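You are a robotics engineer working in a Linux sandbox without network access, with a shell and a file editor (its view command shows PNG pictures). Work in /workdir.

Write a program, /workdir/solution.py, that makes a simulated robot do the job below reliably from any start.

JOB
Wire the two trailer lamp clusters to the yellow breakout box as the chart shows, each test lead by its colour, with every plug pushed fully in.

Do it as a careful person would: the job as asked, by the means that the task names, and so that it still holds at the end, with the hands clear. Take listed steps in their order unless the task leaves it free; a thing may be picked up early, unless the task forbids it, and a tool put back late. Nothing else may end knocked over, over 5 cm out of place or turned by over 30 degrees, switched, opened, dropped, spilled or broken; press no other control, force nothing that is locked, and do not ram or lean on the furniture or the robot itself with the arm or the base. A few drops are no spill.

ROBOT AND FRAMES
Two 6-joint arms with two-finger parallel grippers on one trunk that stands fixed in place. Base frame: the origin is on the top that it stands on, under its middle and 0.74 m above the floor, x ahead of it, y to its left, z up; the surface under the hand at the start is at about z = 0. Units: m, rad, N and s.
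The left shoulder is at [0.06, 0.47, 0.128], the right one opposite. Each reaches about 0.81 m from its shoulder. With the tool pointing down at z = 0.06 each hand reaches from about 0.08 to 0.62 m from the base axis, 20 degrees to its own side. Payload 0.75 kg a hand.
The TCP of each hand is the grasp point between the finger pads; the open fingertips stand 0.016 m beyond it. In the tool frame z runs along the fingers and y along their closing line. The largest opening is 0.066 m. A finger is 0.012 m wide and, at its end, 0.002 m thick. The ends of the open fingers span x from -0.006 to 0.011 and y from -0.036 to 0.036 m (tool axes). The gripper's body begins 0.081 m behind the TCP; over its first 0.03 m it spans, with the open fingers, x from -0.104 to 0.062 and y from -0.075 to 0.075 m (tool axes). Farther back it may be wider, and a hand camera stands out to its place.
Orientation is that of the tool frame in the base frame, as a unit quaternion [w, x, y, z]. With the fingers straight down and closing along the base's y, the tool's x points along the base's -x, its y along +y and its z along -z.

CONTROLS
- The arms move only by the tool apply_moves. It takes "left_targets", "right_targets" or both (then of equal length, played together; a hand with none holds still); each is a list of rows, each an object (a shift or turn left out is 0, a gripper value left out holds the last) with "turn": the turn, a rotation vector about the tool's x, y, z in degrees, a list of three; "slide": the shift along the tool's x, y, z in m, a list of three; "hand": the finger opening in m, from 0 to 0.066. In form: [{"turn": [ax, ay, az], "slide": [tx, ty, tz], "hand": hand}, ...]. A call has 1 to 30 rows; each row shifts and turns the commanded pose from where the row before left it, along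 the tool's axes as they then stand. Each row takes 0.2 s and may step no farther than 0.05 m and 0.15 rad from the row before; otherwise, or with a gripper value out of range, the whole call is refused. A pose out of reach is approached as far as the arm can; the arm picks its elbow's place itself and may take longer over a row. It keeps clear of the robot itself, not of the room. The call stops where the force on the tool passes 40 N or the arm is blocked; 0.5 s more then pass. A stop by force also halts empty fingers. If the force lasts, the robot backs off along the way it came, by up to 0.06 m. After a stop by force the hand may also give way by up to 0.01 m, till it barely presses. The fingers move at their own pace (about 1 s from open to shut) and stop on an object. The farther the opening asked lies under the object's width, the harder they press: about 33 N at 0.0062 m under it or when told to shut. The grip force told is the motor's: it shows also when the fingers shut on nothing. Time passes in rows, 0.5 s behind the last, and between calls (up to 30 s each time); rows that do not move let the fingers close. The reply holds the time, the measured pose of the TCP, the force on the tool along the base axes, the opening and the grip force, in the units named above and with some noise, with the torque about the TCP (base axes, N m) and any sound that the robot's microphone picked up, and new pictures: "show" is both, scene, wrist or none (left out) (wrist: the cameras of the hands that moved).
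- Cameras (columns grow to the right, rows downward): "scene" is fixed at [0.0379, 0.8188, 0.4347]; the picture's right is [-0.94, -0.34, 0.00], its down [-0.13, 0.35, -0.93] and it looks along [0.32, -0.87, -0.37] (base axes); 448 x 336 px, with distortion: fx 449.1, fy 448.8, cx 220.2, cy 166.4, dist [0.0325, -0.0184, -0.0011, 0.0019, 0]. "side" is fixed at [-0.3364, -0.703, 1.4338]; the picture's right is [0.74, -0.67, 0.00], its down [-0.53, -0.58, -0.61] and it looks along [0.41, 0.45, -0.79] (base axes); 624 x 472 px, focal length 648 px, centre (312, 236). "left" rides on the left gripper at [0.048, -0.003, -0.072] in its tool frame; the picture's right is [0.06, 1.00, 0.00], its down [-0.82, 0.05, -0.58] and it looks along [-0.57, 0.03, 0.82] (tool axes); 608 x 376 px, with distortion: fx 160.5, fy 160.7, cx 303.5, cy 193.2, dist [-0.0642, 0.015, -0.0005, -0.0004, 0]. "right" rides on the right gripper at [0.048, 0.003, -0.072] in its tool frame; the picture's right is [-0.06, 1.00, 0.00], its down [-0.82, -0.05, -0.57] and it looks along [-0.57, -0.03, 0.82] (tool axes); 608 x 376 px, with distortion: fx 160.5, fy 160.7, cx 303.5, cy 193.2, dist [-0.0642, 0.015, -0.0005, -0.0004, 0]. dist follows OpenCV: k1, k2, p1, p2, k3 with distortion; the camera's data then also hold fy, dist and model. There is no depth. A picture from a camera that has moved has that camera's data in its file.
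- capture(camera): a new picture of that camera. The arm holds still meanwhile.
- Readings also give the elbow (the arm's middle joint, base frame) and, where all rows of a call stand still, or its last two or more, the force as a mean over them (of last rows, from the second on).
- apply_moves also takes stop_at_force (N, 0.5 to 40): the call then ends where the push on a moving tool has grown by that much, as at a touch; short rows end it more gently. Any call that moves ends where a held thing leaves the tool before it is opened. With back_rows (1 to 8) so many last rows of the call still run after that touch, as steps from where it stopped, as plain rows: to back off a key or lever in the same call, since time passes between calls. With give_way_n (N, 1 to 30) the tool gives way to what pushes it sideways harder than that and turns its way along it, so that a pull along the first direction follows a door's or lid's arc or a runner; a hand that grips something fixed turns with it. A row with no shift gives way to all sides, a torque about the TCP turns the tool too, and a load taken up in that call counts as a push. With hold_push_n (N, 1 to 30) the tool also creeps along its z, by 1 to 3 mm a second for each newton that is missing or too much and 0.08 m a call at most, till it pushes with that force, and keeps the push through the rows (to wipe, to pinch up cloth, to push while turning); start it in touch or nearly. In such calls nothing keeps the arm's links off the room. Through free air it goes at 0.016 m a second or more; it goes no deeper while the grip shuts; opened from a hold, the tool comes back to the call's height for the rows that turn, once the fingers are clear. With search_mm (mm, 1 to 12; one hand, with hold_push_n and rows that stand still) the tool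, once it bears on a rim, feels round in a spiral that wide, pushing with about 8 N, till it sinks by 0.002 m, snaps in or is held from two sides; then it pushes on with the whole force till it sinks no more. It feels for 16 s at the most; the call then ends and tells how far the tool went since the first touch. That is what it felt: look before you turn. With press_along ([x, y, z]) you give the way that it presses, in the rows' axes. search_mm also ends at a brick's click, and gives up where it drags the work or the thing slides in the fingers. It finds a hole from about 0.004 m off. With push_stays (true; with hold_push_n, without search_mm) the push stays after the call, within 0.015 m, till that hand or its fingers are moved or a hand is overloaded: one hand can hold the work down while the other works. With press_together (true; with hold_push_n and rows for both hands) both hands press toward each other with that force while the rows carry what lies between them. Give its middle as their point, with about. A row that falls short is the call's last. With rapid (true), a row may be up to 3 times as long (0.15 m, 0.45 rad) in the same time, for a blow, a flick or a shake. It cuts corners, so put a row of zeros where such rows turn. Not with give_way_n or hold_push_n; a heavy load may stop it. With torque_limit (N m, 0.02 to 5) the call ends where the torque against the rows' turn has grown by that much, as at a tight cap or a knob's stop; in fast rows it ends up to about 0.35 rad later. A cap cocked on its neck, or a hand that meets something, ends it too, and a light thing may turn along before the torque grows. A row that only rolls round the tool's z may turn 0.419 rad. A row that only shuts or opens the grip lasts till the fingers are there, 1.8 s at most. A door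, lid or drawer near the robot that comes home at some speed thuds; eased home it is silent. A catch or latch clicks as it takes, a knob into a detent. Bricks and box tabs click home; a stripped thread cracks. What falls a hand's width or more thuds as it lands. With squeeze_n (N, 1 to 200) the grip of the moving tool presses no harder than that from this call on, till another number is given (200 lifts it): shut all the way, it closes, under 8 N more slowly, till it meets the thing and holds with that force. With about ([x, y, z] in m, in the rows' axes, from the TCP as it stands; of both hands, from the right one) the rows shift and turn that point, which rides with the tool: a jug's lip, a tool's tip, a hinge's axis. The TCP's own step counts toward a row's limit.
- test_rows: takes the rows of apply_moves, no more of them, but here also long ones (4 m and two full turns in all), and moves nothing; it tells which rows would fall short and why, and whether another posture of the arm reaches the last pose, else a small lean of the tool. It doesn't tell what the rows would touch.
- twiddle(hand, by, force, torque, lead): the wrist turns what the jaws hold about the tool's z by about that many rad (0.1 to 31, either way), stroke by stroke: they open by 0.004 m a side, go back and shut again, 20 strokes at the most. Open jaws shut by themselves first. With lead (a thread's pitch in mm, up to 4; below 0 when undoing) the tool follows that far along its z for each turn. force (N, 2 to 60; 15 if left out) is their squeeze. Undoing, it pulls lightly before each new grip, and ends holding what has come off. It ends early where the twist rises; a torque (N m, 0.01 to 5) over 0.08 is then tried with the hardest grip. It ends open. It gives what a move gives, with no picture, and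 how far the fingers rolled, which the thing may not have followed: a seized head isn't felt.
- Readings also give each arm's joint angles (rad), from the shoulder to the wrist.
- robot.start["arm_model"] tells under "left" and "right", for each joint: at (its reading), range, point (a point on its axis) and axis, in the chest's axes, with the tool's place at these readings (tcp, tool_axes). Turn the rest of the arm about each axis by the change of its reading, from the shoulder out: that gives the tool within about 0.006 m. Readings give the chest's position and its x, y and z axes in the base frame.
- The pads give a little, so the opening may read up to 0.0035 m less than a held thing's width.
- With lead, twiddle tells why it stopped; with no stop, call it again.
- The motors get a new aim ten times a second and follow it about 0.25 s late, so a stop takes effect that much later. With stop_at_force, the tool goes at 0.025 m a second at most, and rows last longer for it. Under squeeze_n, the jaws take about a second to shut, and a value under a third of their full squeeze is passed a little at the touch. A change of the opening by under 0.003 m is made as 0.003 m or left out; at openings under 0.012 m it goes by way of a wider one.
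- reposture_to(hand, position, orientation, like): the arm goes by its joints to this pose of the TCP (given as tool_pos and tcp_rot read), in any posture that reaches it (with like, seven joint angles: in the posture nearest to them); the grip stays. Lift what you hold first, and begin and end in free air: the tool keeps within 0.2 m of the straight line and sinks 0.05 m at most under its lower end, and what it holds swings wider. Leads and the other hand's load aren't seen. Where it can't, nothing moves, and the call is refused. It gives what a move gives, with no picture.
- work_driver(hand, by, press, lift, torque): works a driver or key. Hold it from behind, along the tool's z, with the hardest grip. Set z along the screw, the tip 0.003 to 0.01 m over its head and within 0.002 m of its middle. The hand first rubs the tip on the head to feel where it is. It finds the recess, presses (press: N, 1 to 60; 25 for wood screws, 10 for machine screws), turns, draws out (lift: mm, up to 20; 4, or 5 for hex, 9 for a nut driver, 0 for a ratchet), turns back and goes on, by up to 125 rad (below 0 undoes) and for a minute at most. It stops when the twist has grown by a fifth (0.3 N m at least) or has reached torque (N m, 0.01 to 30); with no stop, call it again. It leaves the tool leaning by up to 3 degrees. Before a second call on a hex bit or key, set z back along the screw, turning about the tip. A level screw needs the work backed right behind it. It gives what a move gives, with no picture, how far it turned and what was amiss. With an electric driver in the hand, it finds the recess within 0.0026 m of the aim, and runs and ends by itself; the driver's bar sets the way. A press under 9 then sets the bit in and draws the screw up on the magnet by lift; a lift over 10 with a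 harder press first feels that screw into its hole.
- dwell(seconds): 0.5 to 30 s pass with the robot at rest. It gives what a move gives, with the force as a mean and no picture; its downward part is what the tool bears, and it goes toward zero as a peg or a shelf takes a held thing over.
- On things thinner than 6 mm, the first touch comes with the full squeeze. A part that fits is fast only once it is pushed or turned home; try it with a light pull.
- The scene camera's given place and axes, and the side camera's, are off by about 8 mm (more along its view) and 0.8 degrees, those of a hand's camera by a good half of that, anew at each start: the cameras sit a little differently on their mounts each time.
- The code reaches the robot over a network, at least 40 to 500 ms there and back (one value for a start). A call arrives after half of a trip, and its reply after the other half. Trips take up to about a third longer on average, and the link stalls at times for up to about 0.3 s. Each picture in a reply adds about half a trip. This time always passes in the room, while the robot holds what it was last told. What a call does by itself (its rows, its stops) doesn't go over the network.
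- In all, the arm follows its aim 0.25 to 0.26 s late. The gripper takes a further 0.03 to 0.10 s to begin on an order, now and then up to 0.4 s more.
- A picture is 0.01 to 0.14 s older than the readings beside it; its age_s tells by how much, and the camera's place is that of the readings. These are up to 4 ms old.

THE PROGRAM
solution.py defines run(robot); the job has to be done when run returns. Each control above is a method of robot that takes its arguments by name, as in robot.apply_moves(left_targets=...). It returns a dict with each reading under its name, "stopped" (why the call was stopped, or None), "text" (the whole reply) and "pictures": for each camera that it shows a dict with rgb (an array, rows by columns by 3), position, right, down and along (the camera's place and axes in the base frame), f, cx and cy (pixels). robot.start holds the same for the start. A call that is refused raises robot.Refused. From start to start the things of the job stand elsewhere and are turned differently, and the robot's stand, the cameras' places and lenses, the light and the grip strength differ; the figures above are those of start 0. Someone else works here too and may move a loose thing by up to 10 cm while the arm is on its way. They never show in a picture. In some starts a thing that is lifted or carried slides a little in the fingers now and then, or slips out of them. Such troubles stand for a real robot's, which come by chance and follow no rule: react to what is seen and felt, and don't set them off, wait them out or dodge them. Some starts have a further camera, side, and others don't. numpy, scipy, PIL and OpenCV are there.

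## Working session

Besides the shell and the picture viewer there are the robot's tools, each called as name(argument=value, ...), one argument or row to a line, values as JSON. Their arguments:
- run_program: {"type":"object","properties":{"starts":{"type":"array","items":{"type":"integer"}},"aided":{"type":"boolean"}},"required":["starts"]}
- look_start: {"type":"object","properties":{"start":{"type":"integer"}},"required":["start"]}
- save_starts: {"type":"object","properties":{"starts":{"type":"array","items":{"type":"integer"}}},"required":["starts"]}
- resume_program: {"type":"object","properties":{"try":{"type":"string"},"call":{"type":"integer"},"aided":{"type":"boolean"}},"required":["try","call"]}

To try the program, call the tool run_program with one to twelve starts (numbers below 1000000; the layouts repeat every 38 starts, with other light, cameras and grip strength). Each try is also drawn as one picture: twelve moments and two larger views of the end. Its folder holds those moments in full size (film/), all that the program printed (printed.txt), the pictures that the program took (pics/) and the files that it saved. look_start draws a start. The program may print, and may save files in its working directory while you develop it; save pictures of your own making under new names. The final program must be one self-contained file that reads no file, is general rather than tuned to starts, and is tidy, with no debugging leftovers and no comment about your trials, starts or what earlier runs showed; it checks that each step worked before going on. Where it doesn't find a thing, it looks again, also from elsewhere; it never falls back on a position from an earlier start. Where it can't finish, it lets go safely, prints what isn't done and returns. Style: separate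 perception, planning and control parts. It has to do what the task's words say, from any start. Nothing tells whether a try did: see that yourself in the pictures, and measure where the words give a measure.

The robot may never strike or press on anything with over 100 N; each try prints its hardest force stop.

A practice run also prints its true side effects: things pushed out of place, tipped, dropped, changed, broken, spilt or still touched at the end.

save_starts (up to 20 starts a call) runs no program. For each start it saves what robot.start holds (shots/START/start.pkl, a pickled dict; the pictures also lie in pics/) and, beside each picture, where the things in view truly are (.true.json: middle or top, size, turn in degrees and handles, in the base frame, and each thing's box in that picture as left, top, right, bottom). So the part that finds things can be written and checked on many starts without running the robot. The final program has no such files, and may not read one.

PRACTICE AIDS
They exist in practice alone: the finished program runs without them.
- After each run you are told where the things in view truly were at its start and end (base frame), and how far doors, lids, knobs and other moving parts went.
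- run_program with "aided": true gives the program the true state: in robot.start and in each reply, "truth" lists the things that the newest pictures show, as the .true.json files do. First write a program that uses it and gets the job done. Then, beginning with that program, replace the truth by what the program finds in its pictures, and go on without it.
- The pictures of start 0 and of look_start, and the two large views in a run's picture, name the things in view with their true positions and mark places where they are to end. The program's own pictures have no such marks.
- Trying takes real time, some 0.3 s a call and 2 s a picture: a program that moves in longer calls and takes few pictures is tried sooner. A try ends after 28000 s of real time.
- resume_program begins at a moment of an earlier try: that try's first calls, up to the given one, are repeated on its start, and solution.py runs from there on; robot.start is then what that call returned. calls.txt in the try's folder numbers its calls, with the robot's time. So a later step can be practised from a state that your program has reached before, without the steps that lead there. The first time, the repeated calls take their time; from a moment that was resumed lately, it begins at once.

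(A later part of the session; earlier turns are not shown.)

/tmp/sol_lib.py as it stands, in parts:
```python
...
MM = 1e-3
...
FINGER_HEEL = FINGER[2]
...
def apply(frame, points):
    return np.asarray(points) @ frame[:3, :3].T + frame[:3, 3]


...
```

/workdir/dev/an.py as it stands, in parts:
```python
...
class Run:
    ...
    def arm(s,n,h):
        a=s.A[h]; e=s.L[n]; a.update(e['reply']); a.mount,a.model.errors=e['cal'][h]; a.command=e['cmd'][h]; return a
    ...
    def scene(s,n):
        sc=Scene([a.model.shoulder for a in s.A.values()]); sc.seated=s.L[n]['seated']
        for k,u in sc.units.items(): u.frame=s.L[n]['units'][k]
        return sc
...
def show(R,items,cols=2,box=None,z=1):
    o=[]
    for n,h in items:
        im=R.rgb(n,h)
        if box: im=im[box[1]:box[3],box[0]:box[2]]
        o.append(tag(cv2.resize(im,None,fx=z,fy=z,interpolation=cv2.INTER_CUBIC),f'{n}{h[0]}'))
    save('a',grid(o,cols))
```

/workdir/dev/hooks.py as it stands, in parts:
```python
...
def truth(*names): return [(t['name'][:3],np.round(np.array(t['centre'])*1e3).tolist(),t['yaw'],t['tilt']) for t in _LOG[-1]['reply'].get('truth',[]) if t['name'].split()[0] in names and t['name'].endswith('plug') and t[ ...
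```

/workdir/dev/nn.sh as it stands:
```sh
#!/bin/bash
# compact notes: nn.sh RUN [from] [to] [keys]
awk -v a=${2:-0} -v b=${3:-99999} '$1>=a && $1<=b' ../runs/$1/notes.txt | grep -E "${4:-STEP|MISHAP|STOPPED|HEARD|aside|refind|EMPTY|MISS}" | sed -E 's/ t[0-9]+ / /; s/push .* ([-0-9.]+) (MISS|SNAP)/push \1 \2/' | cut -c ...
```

run_program(
  starts=[16,35,36,13,3,31,40,45,48,52,58,64],
  aided=true,
)

```text
start 16: the program ran to its end; ended at 1241 s after 844 calls; force stops 0; side effects: none; picture: runs/039_start16/film.png
truly, at the start (base frame, m): yellow test lead middle [0.267, 0.14, 0.003]; yellow plug middle [0.39, 0.122, 0.007], turned -110.0 degrees; yellow plug middle [0.367, 0.077, 0.007], turned -107.0 degrees; blue test lead middle [0.244, -0.132, 0.003]; blue plug middle [0.356, -0.084, 0.007], turned -78.0 degrees; blue plug middle [0.366, -0.133, 0.007], turned -78.0 degrees; black test lead middle [0.262, 0.33, 0.003]; black plug middle [0.383, 0.322, 0.007], turned -105.0 degrees; black plug middle [0.369, 0.274, 0.007], turned -105.0 degrees; brown test lead middle [0.229, 0.176, 0.003]; brown plug middle [0.341, 0.222, 0.007], turned -79.0 degrees; brown plug middle [0.35, 0.173, 0.007], turned -79.0 degrees; red test lead middle [0.308, -0.259, 0.003]; red plug middle [0.408, -0.191, 0.007], turned -68.0 degrees; red plug middle [0.427, -0.237, 0.007], turned -68.0 degrees; green test lead middle [0.239, -0.035, 0.003]
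truly, at the end (base frame, m): yellow test lead middle [0.338, 0.197, 0.018]; yellow plug middle [0.436, 0.096, 0.036], turned 92.0 degrees; yellow plug middle [0.45, 0.299, 0.036], turned -88.0 degrees; blue test lead middle [0.333, 0.149, 0.02]; blue plug middle [0.452, 0.207, 0.036], turned -89.0 degrees; blue plug middle [0.438, 0.062, 0.036], turned -89.0 degrees; black test lead middle [0.341, 0.184, 0.024]; black plug middle [0.434, 0.13, 0.036], turned 93.0 degrees; black plug middle [0.451, 0.253, 0.036], turned -88.0 degrees; brown test lead middle [0.34, -0.11, 0.016]; brown plug middle [0.442, -0.04, 0.036], turned -87.0 degrees; brown plug middle [0.465, -0.155, 0.036], turned -90.0 degrees; red test lead middle [0.342, -0.068, 0.024]; red plug middle [0.439, 0.028, 0.036], turned -88.0 degrees; red plug middle [0.465, -0.109, 0.036], turned -90.0 degrees; green test lead middle [0.348, -0.101, 0.021]
seated 12 steps 13 pushes 15 mishaps 0 calls 844 t 1240.6 cpu 150

start 35: the program ran to its end; ended at 1176 s after 757 calls; force stops 0; side effects: none; picture: runs/039_start35/film.png
truly, at the start (base frame, m): yellow test lead middle [0.279, 0.076, 0.003]; yellow plug middle [0.391, 0.122, 0.007], turned -80.0 degrees; yellow plug middle [0.4, 0.073, 0.007], turned -80.0 degrees; blue test lead middle [0.213, -0.034, 0.003]; blue plug middle [0.33, -0.065, 0.007], turned -115.0 degrees; blue plug middle [0.308, -0.11, 0.007], turned -117.0 degrees; black test lead middle [0.223, 0.321, 0.003]; black plug middle [0.343, 0.327, 0.007], turned -99.0 degrees; black plug middle [0.336, 0.278, 0.007], turned -99.0 degrees; brown test lead middle [0.192, 0.202, 0.003]; brown plug middle [0.313, 0.208, 0.007], turned -99.0 degrees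; brown plug middle [0.306, 0.159, 0.007], turned -99.0 degrees; red test lead middle [0.297, -0.305, 0.003]; red plug middle [0.395, -0.233, 0.007], turned -65.0 degrees; red plug middle [0.416, -0.279, 0.007], turned -65.0 degrees; green test lead middle [0.293, -0.021, 0.003]
truly, at the end (base frame, m): yellow test lead middle [0.335, 0.2, 0.019]; yellow plug middle [0.434, 0.305, 0.036], turned -84.0 degrees; yellow plug middle [0.453, 0.104, 0.036], turned -93.0 degrees; blue test lead middle [0.341, 0.131, 0.027]; blue plug middle [0.451, 0.07, 0.036], turned 145.0 degrees; blue plug middle [0.443, 0.213, 0.036], turned -84.0 degrees; black test lead middle [0.332, 0.195, 0.016]; black plug middle [0.439, 0.259, 0.036], turned -84.0 degrees; black plug middle [0.454, 0.137, 0.036], turned -93.0 degrees; brown test lead middle [0.328, -0.094, 0.017]; brown plug middle [0.446, -0.032, 0.036], turned -93.0 degrees; brown plug middle [0.438, -0.16, 0.036], turned -93.0 degrees; red test lead middle [0.339, -0.03, 0.028]; red plug middle [0.44, -0.114, 0.036], turned -93.0 degrees; red plug middle [0.449, 0.036, 0.036], turned -132.0 degrees; green test lead middle [0.336, -0.093, 0.021]
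seated 12 steps 13 pushes 12 mishaps 0 calls 757 t 1175.8 cpu 166

start 36: the program ran to its end; ended at 1526 s after 916 calls; force stops 0; side effects: none; picture: runs/039_start36/film.png
truly, at the start (base frame, m): yellow test lead middle [0.275, 0.103, 0.003]; yellow plug middle [0.398, 0.109, 0.007], turned -100.0 degrees; yellow plug middle [0.387, 0.06, 0.007], turned -100.0 degrees; blue test lead middle [0.255, -0.113, 0.004]; blue plug middle [0.361, -0.053, 0.007], turned -76.0 degrees; blue plug middle [0.38, -0.116, 0.007], turned -78.0 degrees; black test lead middle [0.192, 0.165, 0.003]; black plug middle [0.309, 0.202, 0.007], turned -84.0 degrees; black plug middle [0.311, 0.148, 0.007], turned -88.0 degrees; brown test lead middle [0.27, 0.221, 0.003]; brown plug middle [0.391, 0.228, 0.007], turned -98.0 degrees; brown plug middle [0.384, 0.178, 0.007], turned -98.0 degrees; red test lead middle [0.294, -0.127, 0.003]; red plug middle [0.405, -0.177, 0.007], turned -126.0 degrees; red plug middle [0.374, -0.217, 0.007], turned -127.0 degrees; green test lead middle [0.263, 0.0, 0.003]
truly, at the end (base frame, m): yellow test lead middle [0.333, 0.204, 0.015]; yellow plug middle [0.436, 0.301, 0.036], turned -90.0 degrees; yellow plug middle [0.444, 0.106, 0.036], turned -92.0 degrees; blue test lead middle [0.337, 0.143, 0.01]; blue plug middle [0.437, 0.209, 0.036], turned -90.0 degrees; blue plug middle [0.427, 0.058, 0.009], turned -174.0 degrees; black test lead middle [0.338, 0.195, 0.019]; black plug middle [0.445, 0.14, 0.036], turned -92.0 degrees; black plug middle [0.436, 0.255, 0.036], turned -90.0 degrees; brown test lead middle [0.431, -0.147, 0.036]; brown plug middle [0.441, -0.03, 0.036], turned -91.0 degrees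; brown plug middle [0.458, -0.152, 0.036], turned 90.0 degrees; red test lead middle [0.392, -0.017, 0.065]; red plug middle [0.443, 0.038, 0.036], turned 88.0 degrees; red plug middle [0.459, -0.106, 0.036], turned 91.0 degrees; green test lead middle [0.346, -0.095, 0.021]
Trying anew: the blue plug was not where it could be gripped.
Trying anew: the blue plug was not where it could be gripped.
Trying anew: a cord is caught.
Trying anew: a cord is caught.
Trying anew: a cord is caught.
Trying anew: a cord is caught.
Trying anew: a cord is caught.
Trying anew: the green plug is not held well.
Trying anew: the green plug is not held well.
Not done: no blue plug is seated in 54G of the box unit.
seated 11 steps 21 pushes 11 mishaps 9 calls 916 t 1525.9 cpu 198

start 13: the program ran to its end; ended at 1562 s after 759 calls; force stops 0; side effects: none; picture: runs/039_start13/film.png
truly, at the start (base frame, m): yellow test lead middle [0.262, 0.084, 0.003]; yellow plug middle [0.379, 0.122, 0.007], turned -82.0 degrees; yellow plug middle [0.382, 0.073, 0.007], turned -84.0 degrees; blue test lead middle [0.256, -0.134, 0.003]; blue plug middle [0.356, -0.068, 0.007], turned -71.0 degrees; blue plug middle [0.376, -0.112, 0.007], turned -71.0 degrees; black test lead middle [0.279, 0.273, 0.003]; black plug middle [0.389, 0.319, 0.007], turned -86.0 degrees; black plug middle [0.402, 0.27, 0.007], turned -80.0 degrees; brown test lead middle [0.215, 0.252, 0.004]; brown plug middle [0.33, 0.219, 0.007], turned -114.0 degrees; brown plug middle [0.309, 0.174, 0.007], turned -120.0 degrees; red test lead middle [0.243, -0.167, 0.005]; red plug middle [0.364, -0.188, 0.007], turned -113.0 degrees; red plug middle [0.343, -0.234, 0.007], turned -111.0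 degrees; green test lead middle [0.235, -0.013, 0.003]
truly, at the end (base frame, m): yellow test lead middle [0.339, 0.193, 0.026]; yellow plug middle [0.437, 0.101, 0.036], turned 91.0 degrees; yellow plug middle [0.445, 0.301, 0.036], turned -79.0 degrees; blue test lead middle [0.344, 0.138, 0.028]; blue plug middle [0.437, 0.067, 0.036], turned 117.0 degrees; blue plug middle [0.463, 0.211, 0.036], turned -79.0 degrees; black test lead middle [0.331, 0.203, 0.018]; black plug middle [0.453, 0.256, 0.036], turned -79.0 degrees; black plug middle [0.437, 0.135, 0.036], turned -90.0 degrees; brown test lead middle [0.333, -0.096, 0.018]; brown plug middle [0.434, -0.155, 0.036], turned -93.0 degrees; brown plug middle [0.437, -0.035, 0.036], turned -90.0 degrees; red test lead middle [0.323, -0.041, 0.019]; red plug middle [0.437, 0.033, 0.037], turned -90.0 degrees; red plug middle [0.436, -0.109, 0.036], turned -93.0 degrees; green test lead middle [0.327, -0.1, 0.019]
seated 12 steps 12 pushes 12 mishaps 0 calls 759 t 1561.8 cpu 142

start 3: the program ran to its end; ended at 1182 s after 773 calls; force stops 0; side effects: none; picture: runs/039_start3/film.png
truly, at the start (base frame, m): yellow test lead middle [0.27, 0.087, 0.003]; yellow plug middle [0.365, 0.133, 0.007], turned -92.0 degrees; yellow plug middle [0.403, 0.086, 0.007], turned -81.0 degrees; blue test lead middle [0.248, -0.15, 0.003]; blue plug middle [0.345, -0.076, 0.007], turned -65.0 degrees; blue plug middle [0.366, -0.121, 0.007], turned -65.0 degrees; black test lead middle [0.245, 0.293, 0.003]; black plug middle [0.364, 0.315, 0.007], turned -91.0 degrees; black plug middle [0.363, 0.265, 0.007], turned -91.0 degrees; brown test lead middle [0.236, 0.158, 0.003]; brown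 plug middle [0.336, 0.226, 0.007], turned -68.0 degrees; brown plug middle [0.355, 0.18, 0.007], turned -68.0 degrees; red test lead middle [0.278, -0.244, 0.003]; red plug middle [0.39, -0.199, 0.007], turned -80.0 degrees; red plug middle [0.399, -0.249, 0.007], turned -80.0 degrees; green test lead middle [0.259, 0.049, 0.004]
truly, at the end (base frame, m): yellow test lead middle [0.34, 0.206, 0.02]; yellow plug middle [0.437, 0.101, 0.036], turned 90.0 degrees; yellow plug middle [0.454, 0.308, 0.036], turned -93.0 degrees; blue test lead middle [0.33, 0.15, 0.018]; blue plug middle [0.449, 0.217, 0.036], turned -93.0 degrees; blue plug middle [0.437, 0.067, 0.036], turned -90.0 degrees; black test lead middle [0.331, 0.21, 0.016]; black plug middle [0.451, 0.262, 0.036], turned -93.0 degrees; black plug middle [0.436, 0.135, 0.036], turned -90.0 degrees; brown test lead middle [0.329, -0.104, 0.015]; brown plug middle [0.437, -0.035, 0.036], turned -90.0 degrees; brown plug middle [0.448, -0.159, 0.036], turned -89.0 degrees; red test lead middle [0.335, -0.047, 0.031]; red plug middle [0.448, -0.113, 0.036], turned -24.0 degrees; red plug middle [0.437, 0.033, 0.036], turned -90.0 degrees; green test lead middle [0.337, -0.11, 0.019]
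seated 12 steps 12 pushes 13 mishaps 0 calls 773 t 1182.2 cpu 134

start 31: the program ran to its end; ended at 1252 s after 750 calls; force stops 0; side effects: none; picture: runs/039_start31/film.png
truly, at the start (base frame, m): yellow test lead middle [0.282, 0.06, 0.003]; yellow plug middle [0.379, 0.133, 0.007], turned -65.0 degrees; yellow plug middle [0.4, 0.087, 0.007], turned -65.0 degrees; blue test lead middle [0.18, -0.024, 0.003]; blue plug middle [0.299, -0.001, 0.007], turned -91.0 degrees; blue plug middle [0.298, -0.051, 0.007], turned -91.0 degrees; black test lead middle [0.252, 0.277, 0.016]; black plug middle [0.353, 0.331, 0.007], turned -100.0 degrees; black plug middle [0.373, 0.291, 0.007], turned 9.0 degrees; brown test lead middle [0.265, 0.217, 0.003]; brown plug middle [0.388, 0.226, 0.007], turned -92.0 degrees; brown plug middle [0.377, 0.18, 0.007], turned -94.0 degrees; red test lead middle [0.252, -0.213, 0.003]; red plug middle [0.371, -0.192, 0.007], turned -92.0 degrees; red plug middle [0.37, -0.242, 0.007], turned -92.0 degrees; green test lead middle [0.273, 0.029, 0.005]
truly, at the end (base frame, m): yellow test lead middle [0.339, 0.198, 0.023]; yellow plug middle [0.437, 0.101, 0.036], turned 101.0 degrees; yellow plug middle [0.435, 0.308, 0.036], turned -90.0 degrees; blue test lead middle [0.324, 0.156, 0.02]; blue plug middle [0.433, 0.217, 0.036], turned -91.0 degrees; blue plug middle [0.437, 0.068, 0.036], turned -91.0 degrees; black test lead middle [0.334, 0.2, 0.017]; black plug middle [0.434, 0.263, 0.036], turned -91.0 degrees; black plug middle [0.437, 0.135, 0.036], turned 90.0 degrees; brown test lead middle [0.352, -0.112, 0.017]; brown plug middle [0.467, -0.159, 0.036], turned -91.0 degrees;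 brown plug middle [0.437, -0.035, 0.036], turned -90.0 degrees; red test lead middle [0.34, -0.052, 0.02]; red plug middle [0.437, 0.033, 0.037], turned -90.0 degrees; red plug middle [0.467, -0.113, 0.036], turned -90.0 degrees; green test lead middle [0.346, -0.1, 0.023]
seated 12 steps 12 pushes 12 mishaps 0 calls 750 t 1252.3 cpu 127

start 40: the program ran to its end; ended at 1545 s after 849 calls; force stops 0; side effects: none; picture: runs/039_start40/film.png
truly, at the start (base frame, m): yellow test lead middle [0.221, 0.095, 0.003]; yellow plug middle [0.339, 0.119, 0.007], turned -88.0 degrees; yellow plug middle [0.341, 0.07, 0.007], turned -90.0 degrees; blue test lead middle [0.262, -0.089, 0.003]; blue plug middle [0.38, -0.063, 0.007], turned -89.0 degrees; blue plug middle [0.381, -0.113, 0.007], turned -89.0 degrees; black test lead middle [0.281, 0.248, 0.003]; black plug middle [0.36, 0.34, 0.007], turned -52.0 degrees; black plug middle [0.39, 0.3, 0.007], turned -52.0 degrees; brown test lead middle [0.215, 0.144, 0.003]; brown plug middle [0.31, 0.221, 0.007], turned -61.0 degrees; brown plug middle [0.329, 0.181, 0.007], turned -65.0 degrees; red test lead middle [0.217, -0.172, 0.003]; red plug middle [0.337, -0.158, 0.007], turned -95.0 degrees; red plug middle [0.333, -0.208, 0.007], turned -95.0 degrees; green test lead middle [0.253, -0.01, 0.003]
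truly, at the end (base frame, m): yellow test lead middle [0.354, 0.217, 0.015]; yellow plug middle [0.429, 0.106, 0.036], turned -91.0 degrees; yellow plug middle [0.452, 0.312, 0.036], turned -83.0 degrees; blue test lead middle [0.331, 0.159, 0.015]; blue plug middle [0.455, 0.22, 0.036], turned -88.0 degrees; blue plug middle [0.429, 0.072, 0.036], turned -91.0 degrees; black test lead middle [0.334, 0.198, 0.032]; black plug middle [0.454, 0.266, 0.036], turned -86.0 degrees; black plug middle [0.43, 0.14, 0.036], turned 89.0 degrees; brown test lead middle [0.319, -0.098, 0.015]; brown plug middle [0.428, -0.03, 0.036], turned -90.0 degrees; brown plug middle [0.437, -0.155, 0.036], turned -90.0 degrees; red test lead middle [0.322, -0.054, 0.023]; red plug middle [0.429, 0.038, 0.036], turned -91.0 degrees; red plug middle [0.437, -0.109, 0.036], turned -90.0 degrees; green test lead middle [0.33, -0.09, 0.021]
seated 12 steps 14 pushes 12 mishaps 0 calls 849 t 1545.0 cpu 174

start 45: the program ran to its end; ended at 1769 s after 890 calls; force stops 0; side effects: none; picture: runs/039_start45/film.png
truly, at the start (base frame, m): yellow test lead middle [0.246, 0.046, 0.003]; yellow plug middle [0.336, 0.127, 0.007], turned -60.0 degrees; yellow plug middle [0.361, 0.084, 0.007], turned -60.0 degrees; blue test lead middle [0.236, -0.085, 0.003]; blue plug middle [0.357, -0.088, 0.007], turned -99.0 degrees; blue plug middle [0.346, -0.136, 0.007], turned -102.0 degrees; black test lead middle [0.193, 0.24, 0.003]; black plug middle [0.294, 0.307, 0.007], turned -63.0 degrees; black plug middle [0.311, 0.265, 0.007], turned -69.0 degrees; brown test lead middle [0.28, 0.199, 0.003]; brown plug middle [0.396, 0.237, 0.007], turned -76.0 degrees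; brown plug middle [0.399, 0.187, 0.007], turned -85.0 degrees; red test lead middle [0.263, -0.212, 0.003]; red plug middle [0.384, -0.198, 0.007], turned -95.0 degrees; red plug middle [0.379, -0.248, 0.007], turned -95.0 degrees; green test lead middle [0.247, -0.039, 0.003]
truly, at the end (base frame, m): yellow test lead middle [0.334, 0.212, 0.015]; yellow plug middle [0.453, 0.304, 0.036], turned -96.0 degrees; yellow plug middle [0.424, 0.098, 0.036], turned -91.0 degrees; blue test lead middle [0.321, 0.15, 0.017]; blue plug middle [0.443, 0.213, 0.036], turned -96.0 degrees; blue plug middle [0.423, 0.064, 0.036], turned -91.0 degrees; black test lead middle [0.323, 0.211, 0.017]; black plug middle [0.448, 0.259, 0.036], turned -96.0 degrees; black plug middle [0.424, 0.132, 0.036], turned -90.0 degrees; brown test lead middle [0.333, -0.109, 0.016]; brown plug middle [0.445, -0.163, 0.036], turned -87.0 degrees; brown plug middle [0.422, -0.038, 0.036], turned -90.0 degrees; red test lead middle [0.323, -0.068, 0.024]; red plug middle [0.423, 0.03, 0.036], turned -91.0 degrees; red plug middle [0.442, -0.117, 0.036], turned -86.0 degrees; green test lead middle [0.337, -0.106, 0.023]
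seated 12 steps 12 pushes 17 mishaps 0 calls 890 t 1768.7 cpu 134

start 48: the program ran to its end; ended at 1401 s after 840 calls; force stops 0; side effects: none; picture: runs/039_start48/film.png
truly, at the start (base frame, m): yellow test lead middle [0.244, 0.076, 0.003]; yellow plug middle [0.355, 0.129, 0.007], turned -76.0 degrees; yellow plug middle [0.364, 0.08, 0.007], turned -83.0 degrees; blue test lead middle [0.277, -0.13, 0.003]; blue plug middle [0.393, -0.094, 0.007], turned -84.0 degrees; blue plug middle [0.398, -0.143, 0.007], turned -84.0 degrees; black test lead middle [0.161, 0.299, 0.003]; black plug middle [0.283, 0.309, 0.007], turned -102.0 degrees; black plug middle [0.273, 0.255, 0.007], turned -92.0 degrees; brown test lead middle [0.257, 0.263, 0.003]; brown plug middle [0.378, 0.251, 0.007], turned -109.0 degrees; brown plug middle [0.362, 0.204, 0.007], turned -106.0 degrees; red test lead middle [0.169, -0.169, 0.003]; red plug middle [0.288, -0.144, 0.007], turned -90.0 degrees; red plug middle [0.288, -0.194, 0.007], turned -90.0 degrees; green test lead middle [0.25, 0.01, 0.003]
truly, at the end (base frame, m): yellow test lead middle [0.328, 0.201, 0.016]; yellow plug middle [0.431, 0.308, 0.036], turned -87.0 degrees; yellow plug middle [0.436, 0.101, 0.036], turned -90.0 degrees; blue test lead middle [0.324, 0.141, 0.017]; blue plug middle [0.436, 0.217, 0.036], turned -87.0 degrees; blue plug middle [0.437, 0.067, 0.036], turned -90.0 degrees; black test lead middle [0.327, 0.194, 0.033]; black plug middle [0.436, 0.135, 0.036], turned 31.0 degrees; black plug middle [0.434, 0.262, 0.036], turned -87.0 degrees; brown test lead middle [0.348, -0.113, 0.031]; brown plug middle [0.437, -0.035, 0.036], turned -90.0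 degrees; brown plug middle [0.449, -0.16, 0.036], turned -93.0 degrees; red test lead middle [0.33, -0.048, 0.019]; red plug middle [0.436, 0.033, 0.036], turned -90.0 degrees; red plug middle [0.45, -0.114, 0.036], turned -91.0 degrees; green test lead middle [0.336, -0.106, 0.015]
Trying anew: the yellow plug was not where it could be gripped.
Trying anew: the yellow plug was not where it could be gripped.
Trying anew: the yellow plug was not where it could be gripped.
Trying anew: the grip on the yellow plug is not clean.
seated 12 steps 17 pushes 13 mishaps 4 calls 840 t 1401.1 cpu 214

start 52: the program did not end by itself; ended at 1042 s after 649 calls; force stops 1, the hardest at 40 N; side effects: black test lead b is still touched; picture: runs/039_start52/film.png
truly, at the start (base frame, m): yellow test lead middle [0.275, 0.15, 0.003]; yellow plug middle [0.392, 0.183, 0.007], turned -86.0 degrees; yellow plug middle [0.396, 0.133, 0.007], turned -86.0 degrees; blue test lead middle [0.225, -0.06, 0.003]; blue plug middle [0.343, -0.033, 0.007], turned -89.0 degrees; blue plug middle [0.344, -0.083, 0.007], turned -89.0 degrees; black test lead middle [0.265, 0.351, 0.003]; black plug middle [0.377, 0.396, 0.007], turned -80.0 degrees; black plug middle [0.386, 0.347, 0.007], turned -80.0 degrees; brown test lead middle [0.25, 0.235, 0.003]; brown plug middle [0.362, 0.282, 0.007], turned -79.0 degrees; brown plug middle [0.371, 0.233, 0.007], turned -79.0 degrees; red test lead middle [0.28, -0.175, 0.003]; red plug middle [0.402, -0.169, 0.007], turned -99.0 degrees; red plug middle [0.394, -0.218, 0.007], turned -99.0 degrees; green test lead middle [0.261, 0.033, 0.003]
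truly, at the end (base frame, m): yellow test lead middle [0.336, 0.262, 0.017]; yellow plug middle [0.447, 0.358, 0.036], turned -91.0 degrees; yellow plug middle [0.437, 0.151, 0.036], turned -90.0 degrees; blue test lead middle [0.326, 0.196, 0.018]; blue plug middle [0.441, 0.266, 0.036], turned -91.0 degrees; blue plug middle [0.437, 0.117, 0.036], turned -90.0 degrees; black test lead middle [0.327, 0.254, 0.026]; black plug middle [0.437, 0.185, 0.036], turned -90.0 degrees; black plug middle [0.444, 0.312, 0.036], turned 89.0 degrees; brown test lead middle [0.34, -0.054, 0.029]; brown plug middle [0.462, -0.106, 0.036], turned -72.0 degrees; brown plug middle [0.437, 0.015, 0.036], turned -90.0 degrees; red test lead middle [0.28, -0.174, 0.003]; red plug middle [0.402, -0.169, 0.007], turned -101.0 degrees; red plug middle [0.394, -0.218, 0.007], turned -99.0 degrees; green test lead middle [0.341, -0.057, 0.018]
Trying anew: stopped in row 2 (left hand): the held thing left the tool; the commanded pose is now the measured one.

start 58: the program ran to its end; ended at 1438 s after 790 calls; force stops 0; side effects: none; picture: runs/039_start58/film.png
truly, at the start (base frame, m): yellow test lead middle [0.255, 0.09, 0.003]; yellow plug middle [0.368, 0.134, 0.007], turned -81.0 degrees; yellow plug middle [0.376, 0.085, 0.007], turned -81.0 degrees; blue test lead middle [0.26, -0.155, 0.003]; blue plug middle [0.357, -0.083, 0.007], turned -65.0 degrees; blue plug middle [0.379, -0.128, 0.007], turned -65.0 degrees; black test lead middle [0.185, 0.271, 0.003]; black plug middle [0.304, 0.296, 0.007], turned -90.0 degrees; black plug middle [0.303, 0.246, 0.007], turned -90.0 degrees; brown test lead middle [0.272, 0.21, 0.002]; brown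 plug middle [0.392, 0.238, 0.007], turned -95.0 degrees; brown plug middle [0.388, 0.188, 0.007], turned -95.0 degrees; red test lead middle [0.212, -0.26, 0.003]; red plug middle [0.311, -0.189, 0.007], turned -66.0 degrees; red plug middle [0.331, -0.235, 0.007], turned -66.0 degrees; green test lead middle [0.228, -0.015, 0.003]
truly, at the end (base frame, m): yellow test lead middle [0.332, 0.203, 0.017]; yellow plug middle [0.441, 0.306, 0.036], turned -82.0 degrees; yellow plug middle [0.436, 0.101, 0.036], turned -90.0 degrees; blue test lead middle [0.332, 0.145, 0.018]; blue plug middle [0.455, 0.215, 0.036], turned -82.0 degrees; blue plug middle [0.436, 0.067, 0.036], turned -90.0 degrees; black test lead middle [0.328, 0.204, 0.019]; black plug middle [0.448, 0.261, 0.036], turned -82.0 degrees; black plug middle [0.436, 0.135, 0.036], turned -90.0 degrees; brown test lead middle [0.338, -0.099, 0.016]; brown plug middle [0.438, -0.158, 0.036], turned -96.0 degrees; brown plug middle [0.436, -0.035, 0.036], turned -90.0 degrees; red test lead middle [0.334, -0.036, 0.028]; red plug middle [0.443, -0.112, 0.036], turned -96.0 degrees; red plug middle [0.437, 0.033, 0.036], turned -128.0 degrees; green test lead middle [0.328, -0.101, 0.017]
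Trying anew: the grip on the blue plug is not clean.
seated 12 steps 13 pushes 13 mishaps 1 calls 790 t 1437.6 cpu 176

start 64: the program ran to its end; ended at 1321 s after 827 calls; force stops 1, the hardest at 40 N; side effects: none; picture: runs/039_start64/film.png
truly, at the start (base frame, m): yellow test lead middle [0.249, 0.068, 0.003]; yellow plug middle [0.37, 0.072, 0.007], turned -100.0 degrees; yellow plug middle [0.361, 0.023, 0.007], turned -100.0 degrees; blue test lead middle [0.227, -0.151, 0.003]; blue plug middle [0.346, -0.127, 0.007], turned -91.0 degrees; blue plug middle [0.345, -0.177, 0.007], turned -92.0 degrees; black test lead middle [0.275, 0.259, 0.003]; black plug middle [0.382, 0.314, 0.007], turned -74.0 degrees; black plug middle [0.396, 0.266, 0.007], turned -74.0 degrees; brown test lead middle [0.259, 0.145, 0.003]; brown plug middle [0.368, 0.198, 0.007], turned -75.0 degrees; brown plug middle [0.38, 0.15, 0.007], turned -75.0 degrees; red test lead middle [0.245, -0.211, 0.004]; red plug middle [0.359, -0.255, 0.007], turned -114.0 degrees; red plug middle [0.332, -0.294, 0.007], turned -125.0 degrees; green test lead middle [0.234, -0.042, 0.003]
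truly, at the end (base frame, m): yellow test lead middle [0.335, 0.143, 0.024]; yellow plug middle [0.433, 0.056, 0.036], turned -92.0 degrees; yellow plug middle [0.437, 0.251, 0.036], turned 90.0 degrees; blue test lead middle [0.321, 0.1, 0.022]; blue plug middle [0.437, 0.159, 0.036], turned -90.0 degrees; blue plug middle [0.433, 0.022, 0.036], turned -92.0 degrees; black test lead middle [0.33, 0.149, 0.033]; black plug middle [0.434, 0.09, 0.036], turned -104.0 degrees; black plug middle [0.437, 0.205, 0.036], turned -90.0 degrees; brown test lead middle [0.402, -0.174, 0.014]; brown plug middle [0.429, -0.08, 0.036], turned -92.0 degrees; brown plug middle [0.437, -0.205, 0.036], turned -91.0 degrees; red test lead middle [0.321, -0.094, 0.016]; red plug middle [0.431, -0.013, 0.036], turned -90.0 degrees; red plug middle [0.437, -0.159, 0.036], turned -90.0 degrees; green test lead middle [0.328, -0.153, 0.017]
Trying anew: stopped in row 1 (left hand): the force on the tool passed its limit at 40 N (the readings are from after the stop); the commanded pose is now the measured one.
Trying anew: the box unit was not where it had been.
seated 12 steps 14 pushes 12 mishaps 2 calls 827 t 1320.5 cpu 164
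```

```bash
cd /workdir/dev; ls /workdir/runs/039_start52; cat /workdir/runs/039_start52/printed.txt | tail -20; tail -5 /workdir/runs/039_start52/calls.txt | cut -c1-300; ./nn.sh 039_start52 560 700 . 190
```

```text
calls.txt
film
film.png
notes.txt
pics
printed.txt
solution.py
Trying anew: stopped in row 2 (left hand): the held thing left the tool; the commanded pose is now the measured one.
645 1035.2 s apply_moves
646 1037.2 s apply_moves
647 1038.8 s apply_moves
648 1040.5 s apply_moves
649 1042.2 s apply_moves
560 grip 11.9
575 aloft (0.374,0.396,0.523) (-2.31,1.14,6.74,-3.47,-9.62,5.44) (-4.5,-1.4,-8.5)
578 touch (0.374,0.39,0.453)
579 landed (0.251,0.391,0.337)
589 hold 11.9 (-1.09,-2.2,2.2)
591 locate 6 (0.239,0.117,-0.118) -0.0668
595 near 1 (0.0033,1.33,0.266) (-21.4,-1.26,0.598)
598 aim 5 (-6.09,0.275,-0.138) (0.273,0.27,0.259)
605 push 11.6 SNAP
614 plugs 6 ((bla,36,38,27,0.816),(red,40,-17,-10,0.776),(red,39,-22,-12,0.742))
614 STEP black left (left,TAIL) (0.362,0.38) 27 (30,0,0) (0,24) -20 0 False
615 hover (0.951,(-1,-0.5),0)
615 shaft (0,0.0608,0.0656,0.0692)
622 down 0 (-1.31,-0.327,-0.932)
624 grip 11.9
629 hold 11.9 (0.714,-1.5,2.37)
631 locate 4 (-1.43,0.433,-0.0994) 0.578
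635 near 2 (0.0901,0.706,0.0712) (-23.3,-0.394,0.279)
638 aim 5 (-4.56,0.182,-0.0295) (0.0311,0.423,0.00265)
```

```bash
cd /workdir/dev; ./nn.sh 039_start36 0 1000 'STEP|MISHAP|snag|aside|landed|grip' 150 | tail -62; tail -3 /workdir/runs/039_start36/notes.txt | cut -c1-200
```

```text
114 STEP brown right (right,TAIL) (0.234,0.061) 14 (30,0,0) (-0,-24) -19.4 0.0324 False
124 grip 11.8
160 STEP black left (left,TAIL) (0.328,0.141) -100 (30,0,0) (0,-24) 0.323 0.0104 (0.341,0.157)
170 grip 11.8
190 landed (0.257,0.157,0.339)
226 STEP black left (box,58L) (0.347,0.145) -67 (30,0,0) (0,-24) -20 0.00104 False
236 grip 11.8
277 STEP yellow left (left,TURN) (0.405,0.11) -9 (30,0,0) (0,-24) 0.0311 0 (0.341,0.108)
287 grip 11.8
306 landed (0.256,0.107,0.34)
348 STEP yellow left (box,L) (0.351,0.128) -31 (30,0,0) (0,24) -20 0 False
358 grip 11.8
397 STEP blue left (left,FOG) (0.369,-0.05) 14 (38,0,0) (0,-24) 0.436 0.0199 (0.342,0.078)
407 grip 11.7
426 landed (0.256,0.0758,0.339)
470 STEP blue left (box,54G) (0.402,0.0679) -122 (15,20,0) (to,(0.296,0.078)) -14.3 0.119 False
472 MISHAP the blue plug was not where it could be gripped
478 STEP blue left (box,54G) (0.402,0.0679) -122 (0,20,0) (to,(0.296,0.078)) -12.4 0.114 False
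481 MISHAP the blue plug was not where it could be gripped
487 STEP red left (box,54) (0.403,-0.0645) -75 (38,20,0) (0,24) 1.2 0.0209 (0.311,-0.052)
497 grip 11.8
516 landed (0.225,-0.0557,0.332)
564 STEP red right (right,STOP) (0.276,-0.01) -45 (30,0,0) (-0,-24) -19.4 0.0313 False
574 grip 11.8
576 snag (-16.9,9.38,7.24,8.53,15.6,29.7) (0.9,-23.2,-4.3) (0.255,0.001,0.0894)
576 aside None
582 MISHAP a cord is caught
584 STEP red right (right,STOP) (0.265,-0.0125) -54 (30,20,0) (-0,-24) -17 0.0334 False
594 grip 11.8
624 STEP green right (right,TURN) (0.39,0.0215) -2 (30,0,0) (-0,24) 1.19 0.0533 (0.326,0.00774)
634 grip 4.6
641 snag (0.0696,-1.72,57.6,87.8,-64.7,3.44) (3,5.9,-22.4) (0.396,0.0173,0.184)
641 aside None
647 MISHAP a cord is caught
649 STEP green right (right,TURN) (0.389,0.013) 6 (38,0,0) (-0,24) 2.03 0 (0.341,0.00774)
659 grip 11.8
664 snag (0.0363,0.576,39.1,56.1,-44.7,4.98) (8.1,22.8,-13.1) (0.396,0.0055,0.173)
664 aside None
671 MISHAP a cord is caught
673 STEP green right (right,TURN) (0.385,-0.0505) -39 (30,0,0) (-0,24) 2.68 0.133 (0.341,0.00774)
683 grip 11.8
690 snag (-3.44,4.37,43.3,65.4,-53.5,10.7) (3.4,2.9,-18.3) (0.399,-0.0541,0.2)
690 aside None
697 MISHAP a cord is caught
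699 STEP green right (right,TURN) (0.39,0.047) 15 (38,0,0) (-0,24) 2.03 0 (0.341,0.00774)
709 grip 11.8
716 snag (-8.63,3.25,45.8,65.5,-54,15.8) (0.5,-1.9,-16) (0.404,0.0376,0.196)
716 aside None
723 MISHAP a cord is caught
725 STEP green right (right,TURN) (0.377,-0.0675) -54 (38,0,0) (-0,24) 2.03 0 (0.341,0.00774)
735 grip 11.7
754 landed (0.26,0.00987,0.333)
767 aside (0.102,(0.341,-0.212))
778 MISHAP the green plug is not held well
780 STEP green right (box,R) (0.325,-0.047) 72 (30,0,0) (-0,-24) -18.6 0.0679 False
790 grip 11.8
798 aside (0.339,(0.281,-0.0223))
810 MISHAP the green plug is not held well
812 STEP green left (box,R) (0.28,-0.0235) 10 (30,0,0) (0,24) -20 0 False
822 grip 11.8
874 STEP green right (right,TURN) (0.329,-0.143) 35 (30,0,0) (-0,24) -20 0 False
884 grip 11.8
908 t1505 push 0.8 5:4.1 5:10.1 5:11.7 5:13.1 14.4 SNAP
913 t1515 plugs 2 ((blu,44,6,-84,0.772))
915 t1521 plugs 2 ((blu,44,6,-84,0.718))
```

```bash
cd /workdir/dev; grep -n -B8 -A8 "STOPPED" /workdir/runs/039_start52/notes.txt | cut -c1-220 | head -50; ls -la --time-style=full-iso /workdir/runs/039_start52 /workdir/runs/039_start58 | cut -c24-; dmesg 2>/dev/null | tail -5; free -m; cat /sys/fs/cgroup/memory.events /sys/fs/cgroup/memory.max /sys/fs/cgroup/memory.peak 2>/dev/null; df -h /workdir /tmp | cat; du -sh /workdir/runs
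```

```text
44-178 t317 grip 11.9
45-194 t330 aloft (0.339,-0.0453,0.502) (-6.31,12.8,28.6,-56.3,-11.5,-4.72) (1.1,-3.3,-4)
46-197 t352 touch (0.377,0.115,0.445)
47-198 t356 landed (0.254,0.121,0.335)
48-208 t365 hold 11.9 (3.34,-0.808,2.49)
49-210 t367 locate 5 (-0.564,0.3,-0.0498) 0.522
50-215 t371 near 3 (0.773,0.39,0.0557) (-22.1,-3.55,0.11)
51-219 t375 aim 4 (-3.74,-1.03,-0.241) (0.172,0.312,-0.0613)
52:229 t389 STOPPED stopped in row 5 (left hand): the force on the tool passed its limit at 40 N (the readings are from after the stop); the commanded pose is now the measured one
53-229 t389 push -2.8 5:-2.7 5:0.6 5:5.0 5:5.6 5.0 MISS
54:250 t422 STOPPED stopped in row 2 (left hand): the held thing left the tool; the commanded pose is now the measured one
55-252 t424 MISHAP stopped in row 2 (left hand): the held thing left the tool; the commanded pose is now the measured one
56-260 t450 plugs 6 ((blu,35,14,-25,0.853),(blu,44,27,-3,0.508),(bla,37,40,11,0.846),(bro,37,23,13,0.859),(bro,36,28,9,0.733),(red,40,-17,-14,0.768),(red,39,-22,-11,0.758),(gre,38,3,8,0.85),(gre,37,8,6,0.835))
57-260 t450 STEP blue left (box,54G) (0.348,0.14) -25 (30,0,0) (0,24) -19.9 0.00522 False
58-261 t456 hover (0.981,(-1,1.5),1)
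59-261 t456 shaft (0,0.0608,0.0656,0.0692)
60-268 t463 down 0 (0.436,-1.03,0.793)
61-270 t465 grip 11.9
62-274 t469 hold 11.9 (-0.358,-2,2.09)
52:

ent    4096 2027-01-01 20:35:25.498196274 +0000 .
ent    4096 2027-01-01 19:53:41.122118842 +0000 ..
ent   15406 1970-01-01 00:00:00.000000000 +0000 calls.txt
ent    4096 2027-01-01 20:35:25.070196261 +0000 film
ent 1744117 1970-01-01 00:00:00.000000000 +0000 film.png
ent    8320 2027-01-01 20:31:29.911021217 +0000 notes.txt
ent   20480 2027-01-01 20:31:21.843515259 +0000 pics
ent     117 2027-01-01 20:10:50.974150683 +0000 printed.txt
ent   97597 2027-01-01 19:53:25.981671908 +0000 solution.py

58:

ent     4096 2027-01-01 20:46:08.050216141 +0000 .
ent     4096 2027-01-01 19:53:41.122118842 +0000 ..
ent    18979 1970-01-01 00:00:00.000000000 +0000 calls.txt
ent     4096 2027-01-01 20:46:07.658216129 +0000 film
ent  1733660 1970-01-01 00:00:00.000000000 +0000 film.png
ent 63036712 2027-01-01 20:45:33.642215077 +0000 log2.pkl
ent    10038 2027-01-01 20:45:29.766214957 +0000 notes.txt
ent    16384 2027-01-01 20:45:28.278214911 +0000 pics
ent      119 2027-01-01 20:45:33.646215077 +0000 printed.txt
ent    97597 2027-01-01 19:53:41.129269528 +0000 solution.py
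               total        used        free      shared  buff/cache   available
Mem:            3984         371        3476          13         381        3613
Swap:              0           0           0
Filesystem      Size  Used Avail Use% Mounted on
/dev/vda        252G   12G   70G  15% /
/dev/vda        252G   12G   70G  15% /
9.1G	/workdir/runs
```

```bash
cd /workdir/dev; grep -B10 -A14 "STOPPED" /workdir/runs/039_start64/notes.txt | cut -c1-220 | head -50
```

```text
47 t128 landed (0.189,0.259,0.34)
57 t136 hold 11.8 (-0.847,0.00881,5.54)
59 t139 locate 9 (0.142,-0.174,0.227) 0.134
63 t143 near 1 (0.00317,0.61,0.137) (-22.5,0.34,-0.481)
66 t146 aim 5 (-4.67,0.068,-0.542) (0.269,0.168,-0.0719)
85 t174 push 0.6 5:3.4 5:6.3 5:8.2 5:8.8 6:9.5 7:10.5 7:11.0 8:12.0 8:12.7 12.7 SNAP
92 t194 plugs 4 ((yel,28,25,-11,0.707),(blu,35,-12,0,0.845),(blu,35,-17,-3,0.803),(bla,39,27,15,0.754),(bla,38,32,18,0.746),(bro,37,20,16,0.85),(bro,38,15,15,0.847),(red,34,-29,-33,0.808),(red,36,-25,-23,0.79),(gre,35,-7
92 t194 STEP yellow left (left,TURN) (0.281,0.251) -11 (30,0,0) (0,-24) -13.6 0.0188 False
93 t201 hover (0.855,(4,0),-6)
93 t201 shaft (0.00494,0.0608,0.0656,0.0692)
100 t209 STOPPED stopped in row 1 (left hand): the force on the tool passed its limit at 40 N (the readings are from after the stop); the commanded pose is now the measured one
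102 t210 MISHAP stopped in row 1 (left hand): the force on the tool passed its limit at 40 N (the readings are from after the stop); the commanded pose is now the measured one
106 t220 plugs 2 ((yel,29,24,61,0.713),(blu,35,-12,0,0.863),(blu,35,-17,-2,0.805),(bla,39,27,22,0.736),(bla,38,32,17,0.663),(bro,38,15,15,0.846),(bro,37,20,16,0.827),(red,34,-29,-34,0.783),(red,36,-25,-24,0.745),(gre,35,
106 t220 STEP yellow left (left,TURN) (0.29,0.241) 61 (38,0,0) (0,-24) -11.6 0.0199 False
107 t228 hover (0.927,(0,2.5),-4)
107 t228 shaft (0.00235,0.135,0.13,0.164)
114 t235 down 0 (-0.473,-0.291,-0.41)
116 t237 grip 11.9
123 t244 hold 11.8 (-1.66,-0.847,1.34)
125 t247 locate 6 (0.539,-0.139,-0.26) 0.439
130 t251 near 3 (-0.238,0.538,0.256) (-22.3,-0.265,0.676)
133 t254 aim 5 (-5.86,-0.252,0.195) (-0.223,0.415,0.201)
159 t293 push 1.2 5:2.1 5:4.9 5:6.4 5:8.3 5:8.9 6:9.4 7:9.9 8:10.5 9:10.7 10:11.7 10:12.1 11:13.0 13.2 SNAP
165 t304 plugs 2 ((blu,35,-12,0,0.871),(blu,35,-17,-2,0.823),(bla,39,27,23,0.695),(bla,38,32,18,0.627),(bro,37,20,16,0.85),(bro,38,16,15,0.838),(red,34,-29,-34,0.769),(red,36,-25,-23,0.751),(gre,35,-7,-4,0.852),(gre,36,-
165 t304 STEP blue left (left,FOG) (0.349,-0.123) 0 (38,-20,0) (0,-24) 0.388 0 (0.332,0.0298)
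```

View /workdir/runs/039_start52/film.png

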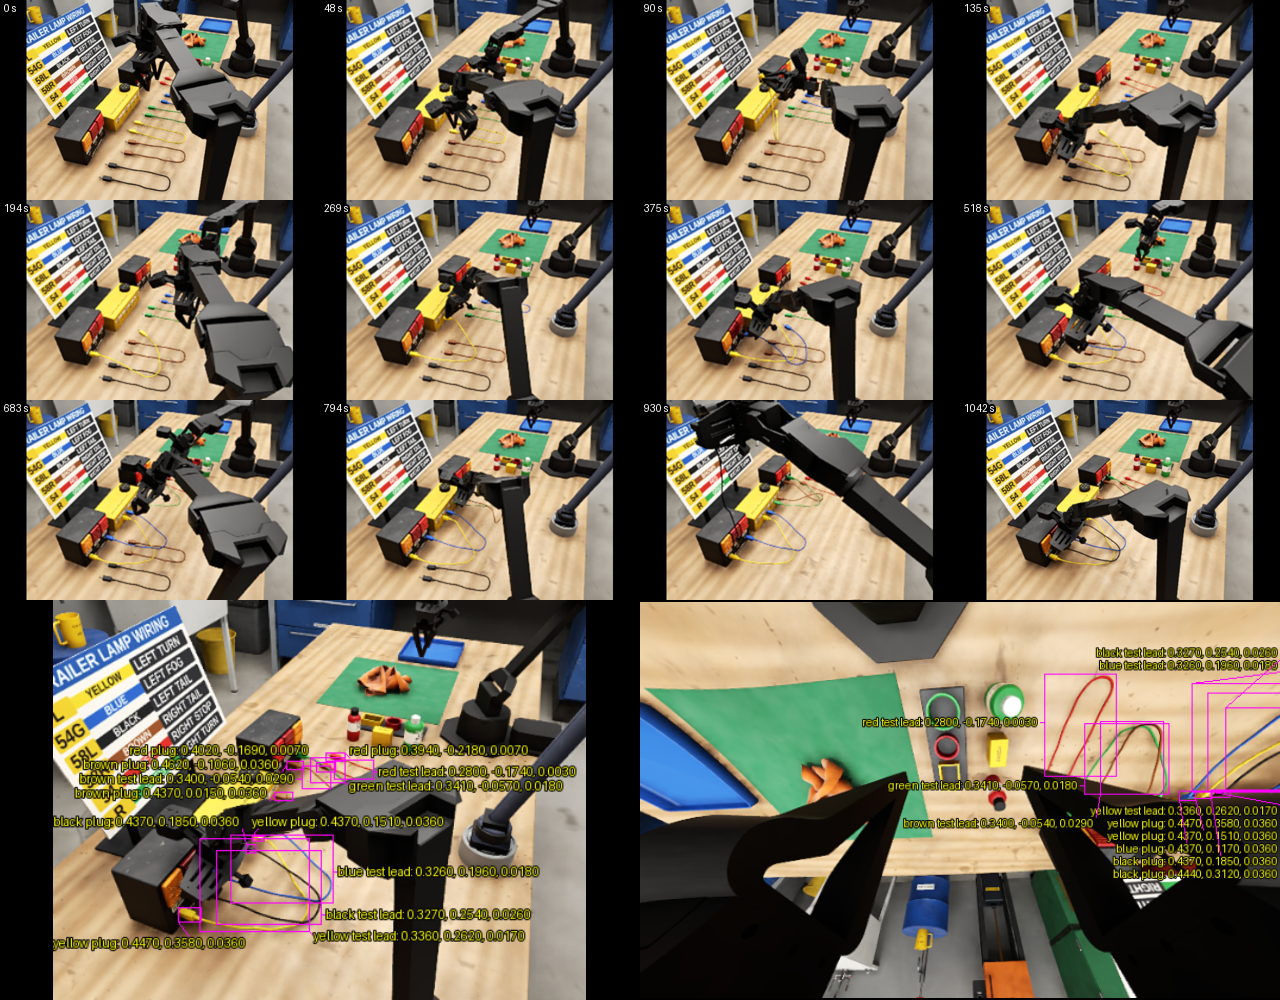

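```bash
cd /workdir/dev; ./nn.sh 039_start36 460 490 . 230; cat > t9.py <<'EOF'
from b2 import *
R=Run('039_start36'); last=None
for n in range(420,len(R.L)):
    ts=[t for t in R.truth(n,'blue plug') if t['centre'][2]<0.033 or n<430]
    if ts:
        t=ts[0]; k=(np.round(np.array(t['centre'])*200).tolist())
        if k!=last: print(n,t['centre'],t['yaw'],t['tilt'])
        last=k
print([ (k,u.frame[:2,3].round(3).tolist()) for k,u in R.scene(470).units.items()])
R=Run('039_start64')
for n in range(93,104):
    e=R.L[n]; a=R.arm(n,'left'); print(n,e['name'],apply(a.tool,FINGER_HEEL)/MM,np.array(a.force),round(a.opening/MM,1),a.joints.round(2).tolist(),[(t['centre'],t['yaw'],t['tilt']) for t in R.truth(n,'yellow plug') if t['centre'][2]<0.033][:1])
EOF
python t9.py
```

```text
460 push 11.5 SNAP
470 plugs 6 ((blu,40,7,-122,0.781),(red,40,-7,-72,0.734),(red,36,-0,-114,0.726),(gre,39,-3,-3,0.582),(gre,39,2,-4,0.543))
470 STEP blue left (box,54G) (0.402,0.0679) -122 (15,20,0) (to,(0.296,0.078)) -14.3 0.119 False
471 hover (0.606,(-27,-49.4),175)
472 MISHAP the blue plug was not where it could be gripped
478 plugs 6 ((blu,40,7,-122,0.797),(red,40,-6,-76,0.739),(red,36,-1,-114,0.712),(gre,39,-3,-4,0.573),(gre,39,2,-1,0.532))
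478 STEP blue left (box,54G) (0.402,0.0679) -122 (0,20,0) (to,(0.296,0.078)) -12.4 0.114 False
479 hover (0.661,(-17,-43.9),172)
480 hover None
481 MISHAP the blue plug was not where it could be gripped
487 plugs 6 ((blu,44,7,-86,0.613),(red,36,-1,-133,0.772),(red,40,-6,-75,0.768),(gre,38,-3,-2,0.629),(gre,39,2,-3,0.529))
487 STEP red left (box,54) (0.403,-0.0645) -75 (38,20,0) (0,24) 1.2 0.0209 (0.311,-0.052)
488 hover (0.814,(0.5,-0.5),0)
488 shaft (0,0.175,0.416,0.565)
420 [0.397, 0.021, 0.443] -103.0 140
421 [0.396, 0.036, 0.478] -105.0 140
422 [0.393, 0.052, 0.512] -106.0 140
423 [0.392, 0.052, 0.514] -107.0 140
424 [0.392, 0.054, 0.517] -107.0 141
425 [0.394, 0.059, 0.444] -106.0 140
426 [0.272, 0.067, 0.336] -106.0 141
428 [0.273, 0.074, 0.297] -106.0 134
429 [0.276, 0.085, 0.267] -104.0 127
479 [0.382, 0.037, 0.028] 77.0 18
480 [0.434, 0.056, 0.009] -174.0 90
498 [0.429, 0.058, 0.009] -171.0 90
501 [0.427, 0.058, 0.009] -174.0 90
[('left', [0.456, 0.258]), ('box', [0.463, 0.058]), ('right', [0.481, -0.149])]
93 apply_moves [243.9 258.7  54.4] [-0.2 -0.6  6.4] 65.7 [1.17, -0.26, 2.51, -0.68, 0.69, 1.48] [([0.282, 0.249, 0.01], 165.0, 73)]
94 apply_moves [250.5 262.5  46.4] [ 2.6 -7.9 -3.1] 1.8 [1.1, -0.26, 2.54, -0.68, 0.6, 1.34] [([0.282, 0.249, 0.01], 165.0, 73)]
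95 apply_moves [256.6 259.4  40.7] [-0.9 -2.4  5.4] 1.8 [1.08, -0.23, 2.54, -0.71, 0.55, 1.37] [([0.282, 0.249, 0.01], 165.0, 73)]
96 apply_moves [267.  257.8  24.3] [-0.6 -1.5  4.5] 1.8 [1.04, -0.16, 2.55, -0.79, 0.48, 1.43] [([0.282, 0.249, 0.01], 165.0, 73)]
97 apply_moves [270.5 257.4  14.6] [-3.6  4.5  4.3] 1.8 [1.03, -0.12, 2.55, -0.84, 0.45, 1.48] [([0.281, 0.254, 0.007], 151.0, 90)]
98 apply_moves [271.6 258.   15. ] [ 1.5 -2.4  0.3] 23.8 [1.03, -0.12, 2.55, -0.85, 0.45, 1.48] [([0.281, 0.249, 0.007], 134.0, 90)]
99 apply_moves [276.  252.4  13.8] [-12.9  12.9  20. ] 23.1 [1.02, -0.1, 2.53, -0.88, 0.43, 1.51] [([0.286, 0.244, 0.006], 65.0, 90)]
100 apply_moves [280.9 248.4  13.8] [-0.3  0.9 -0.9] 23.6 [1.02, -0.09, 2.53, -0.94, 0.41, 1.56] [([0.29, 0.24, 0.007], -26.0, 90)]
101 apply_moves [264.2 252.5  42.4] [ 5.  -8.1 -4.2] 23.8 [1.08, -0.22, 2.53, -0.76, 0.53, 1.41] [([0.291, 0.24, 0.007], 130.0, 90)]
102 apply_moves [242.7 261.6  70.8] [ 1.1  0.7 -7.1] 23.8 [1.15, -0.35, 2.53, -0.64, 0.68, 1.31] [([0.291, 0.24, 0.007], 130.0, 90)]
103 apply_moves [238.7 263.6  72.7] [ 2.3 -3.4 -6.9] 23.8 [1.17, -0.36, 2.53, -0.64, 0.71, 1.32] [([0.291, 0.24, 0.007], 130.0, 90)]
```

```bash
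cd /workdir/dev; cat > t9.py <<'EOF'
from b2 import *
R=Run('039_start36'); last=None
for n in range(420,482):
    ts=R.truth(n,'blue plug')
    if len(ts)>1:
        t=min(ts,key=lambda t:t['centre'][2]+(abs(t['centre'][1]-0.209)<0.02)); k=(np.round(np.array(t['centre'])*100).tolist())
        if k!=last: print(n,t['centre'],t['yaw'],t['tilt'])
        last=k
ims=[(n,h) for n in range(426,482) for h in R.L[n]['pics'] if h=='left']; print(ims)
show(R,[ims[0],ims[-9],ims[-5],ims[-4],ims[-2],ims[-1]],2)
EOF
python t9.py
```

```text
420 [0.388, -0.066, 0.028] 98.0 17
421 [0.381, -0.051, 0.064] 62.0 29
422 [0.358, -0.018, 0.093] 16.0 30
423 [0.357, -0.018, 0.095] 8.0 31
425 [0.376, 0.044, 0.034] 83.0 12
480 [0.434, 0.056, 0.009] -174.0 90
[(436, 'left'), (438, 'left'), (443, 'left'), (465, 'left'), (466, 'left'), (467, 'left'), (468, 'left'), (469, 'left'), (470, 'left'), (471, 'left'), (473, 'left'), (474, 'left'), (475, 'left'), (476, 'left'), (477, 'left'), (478, 'left'), (479, 'left'), (480, 'left')]
```

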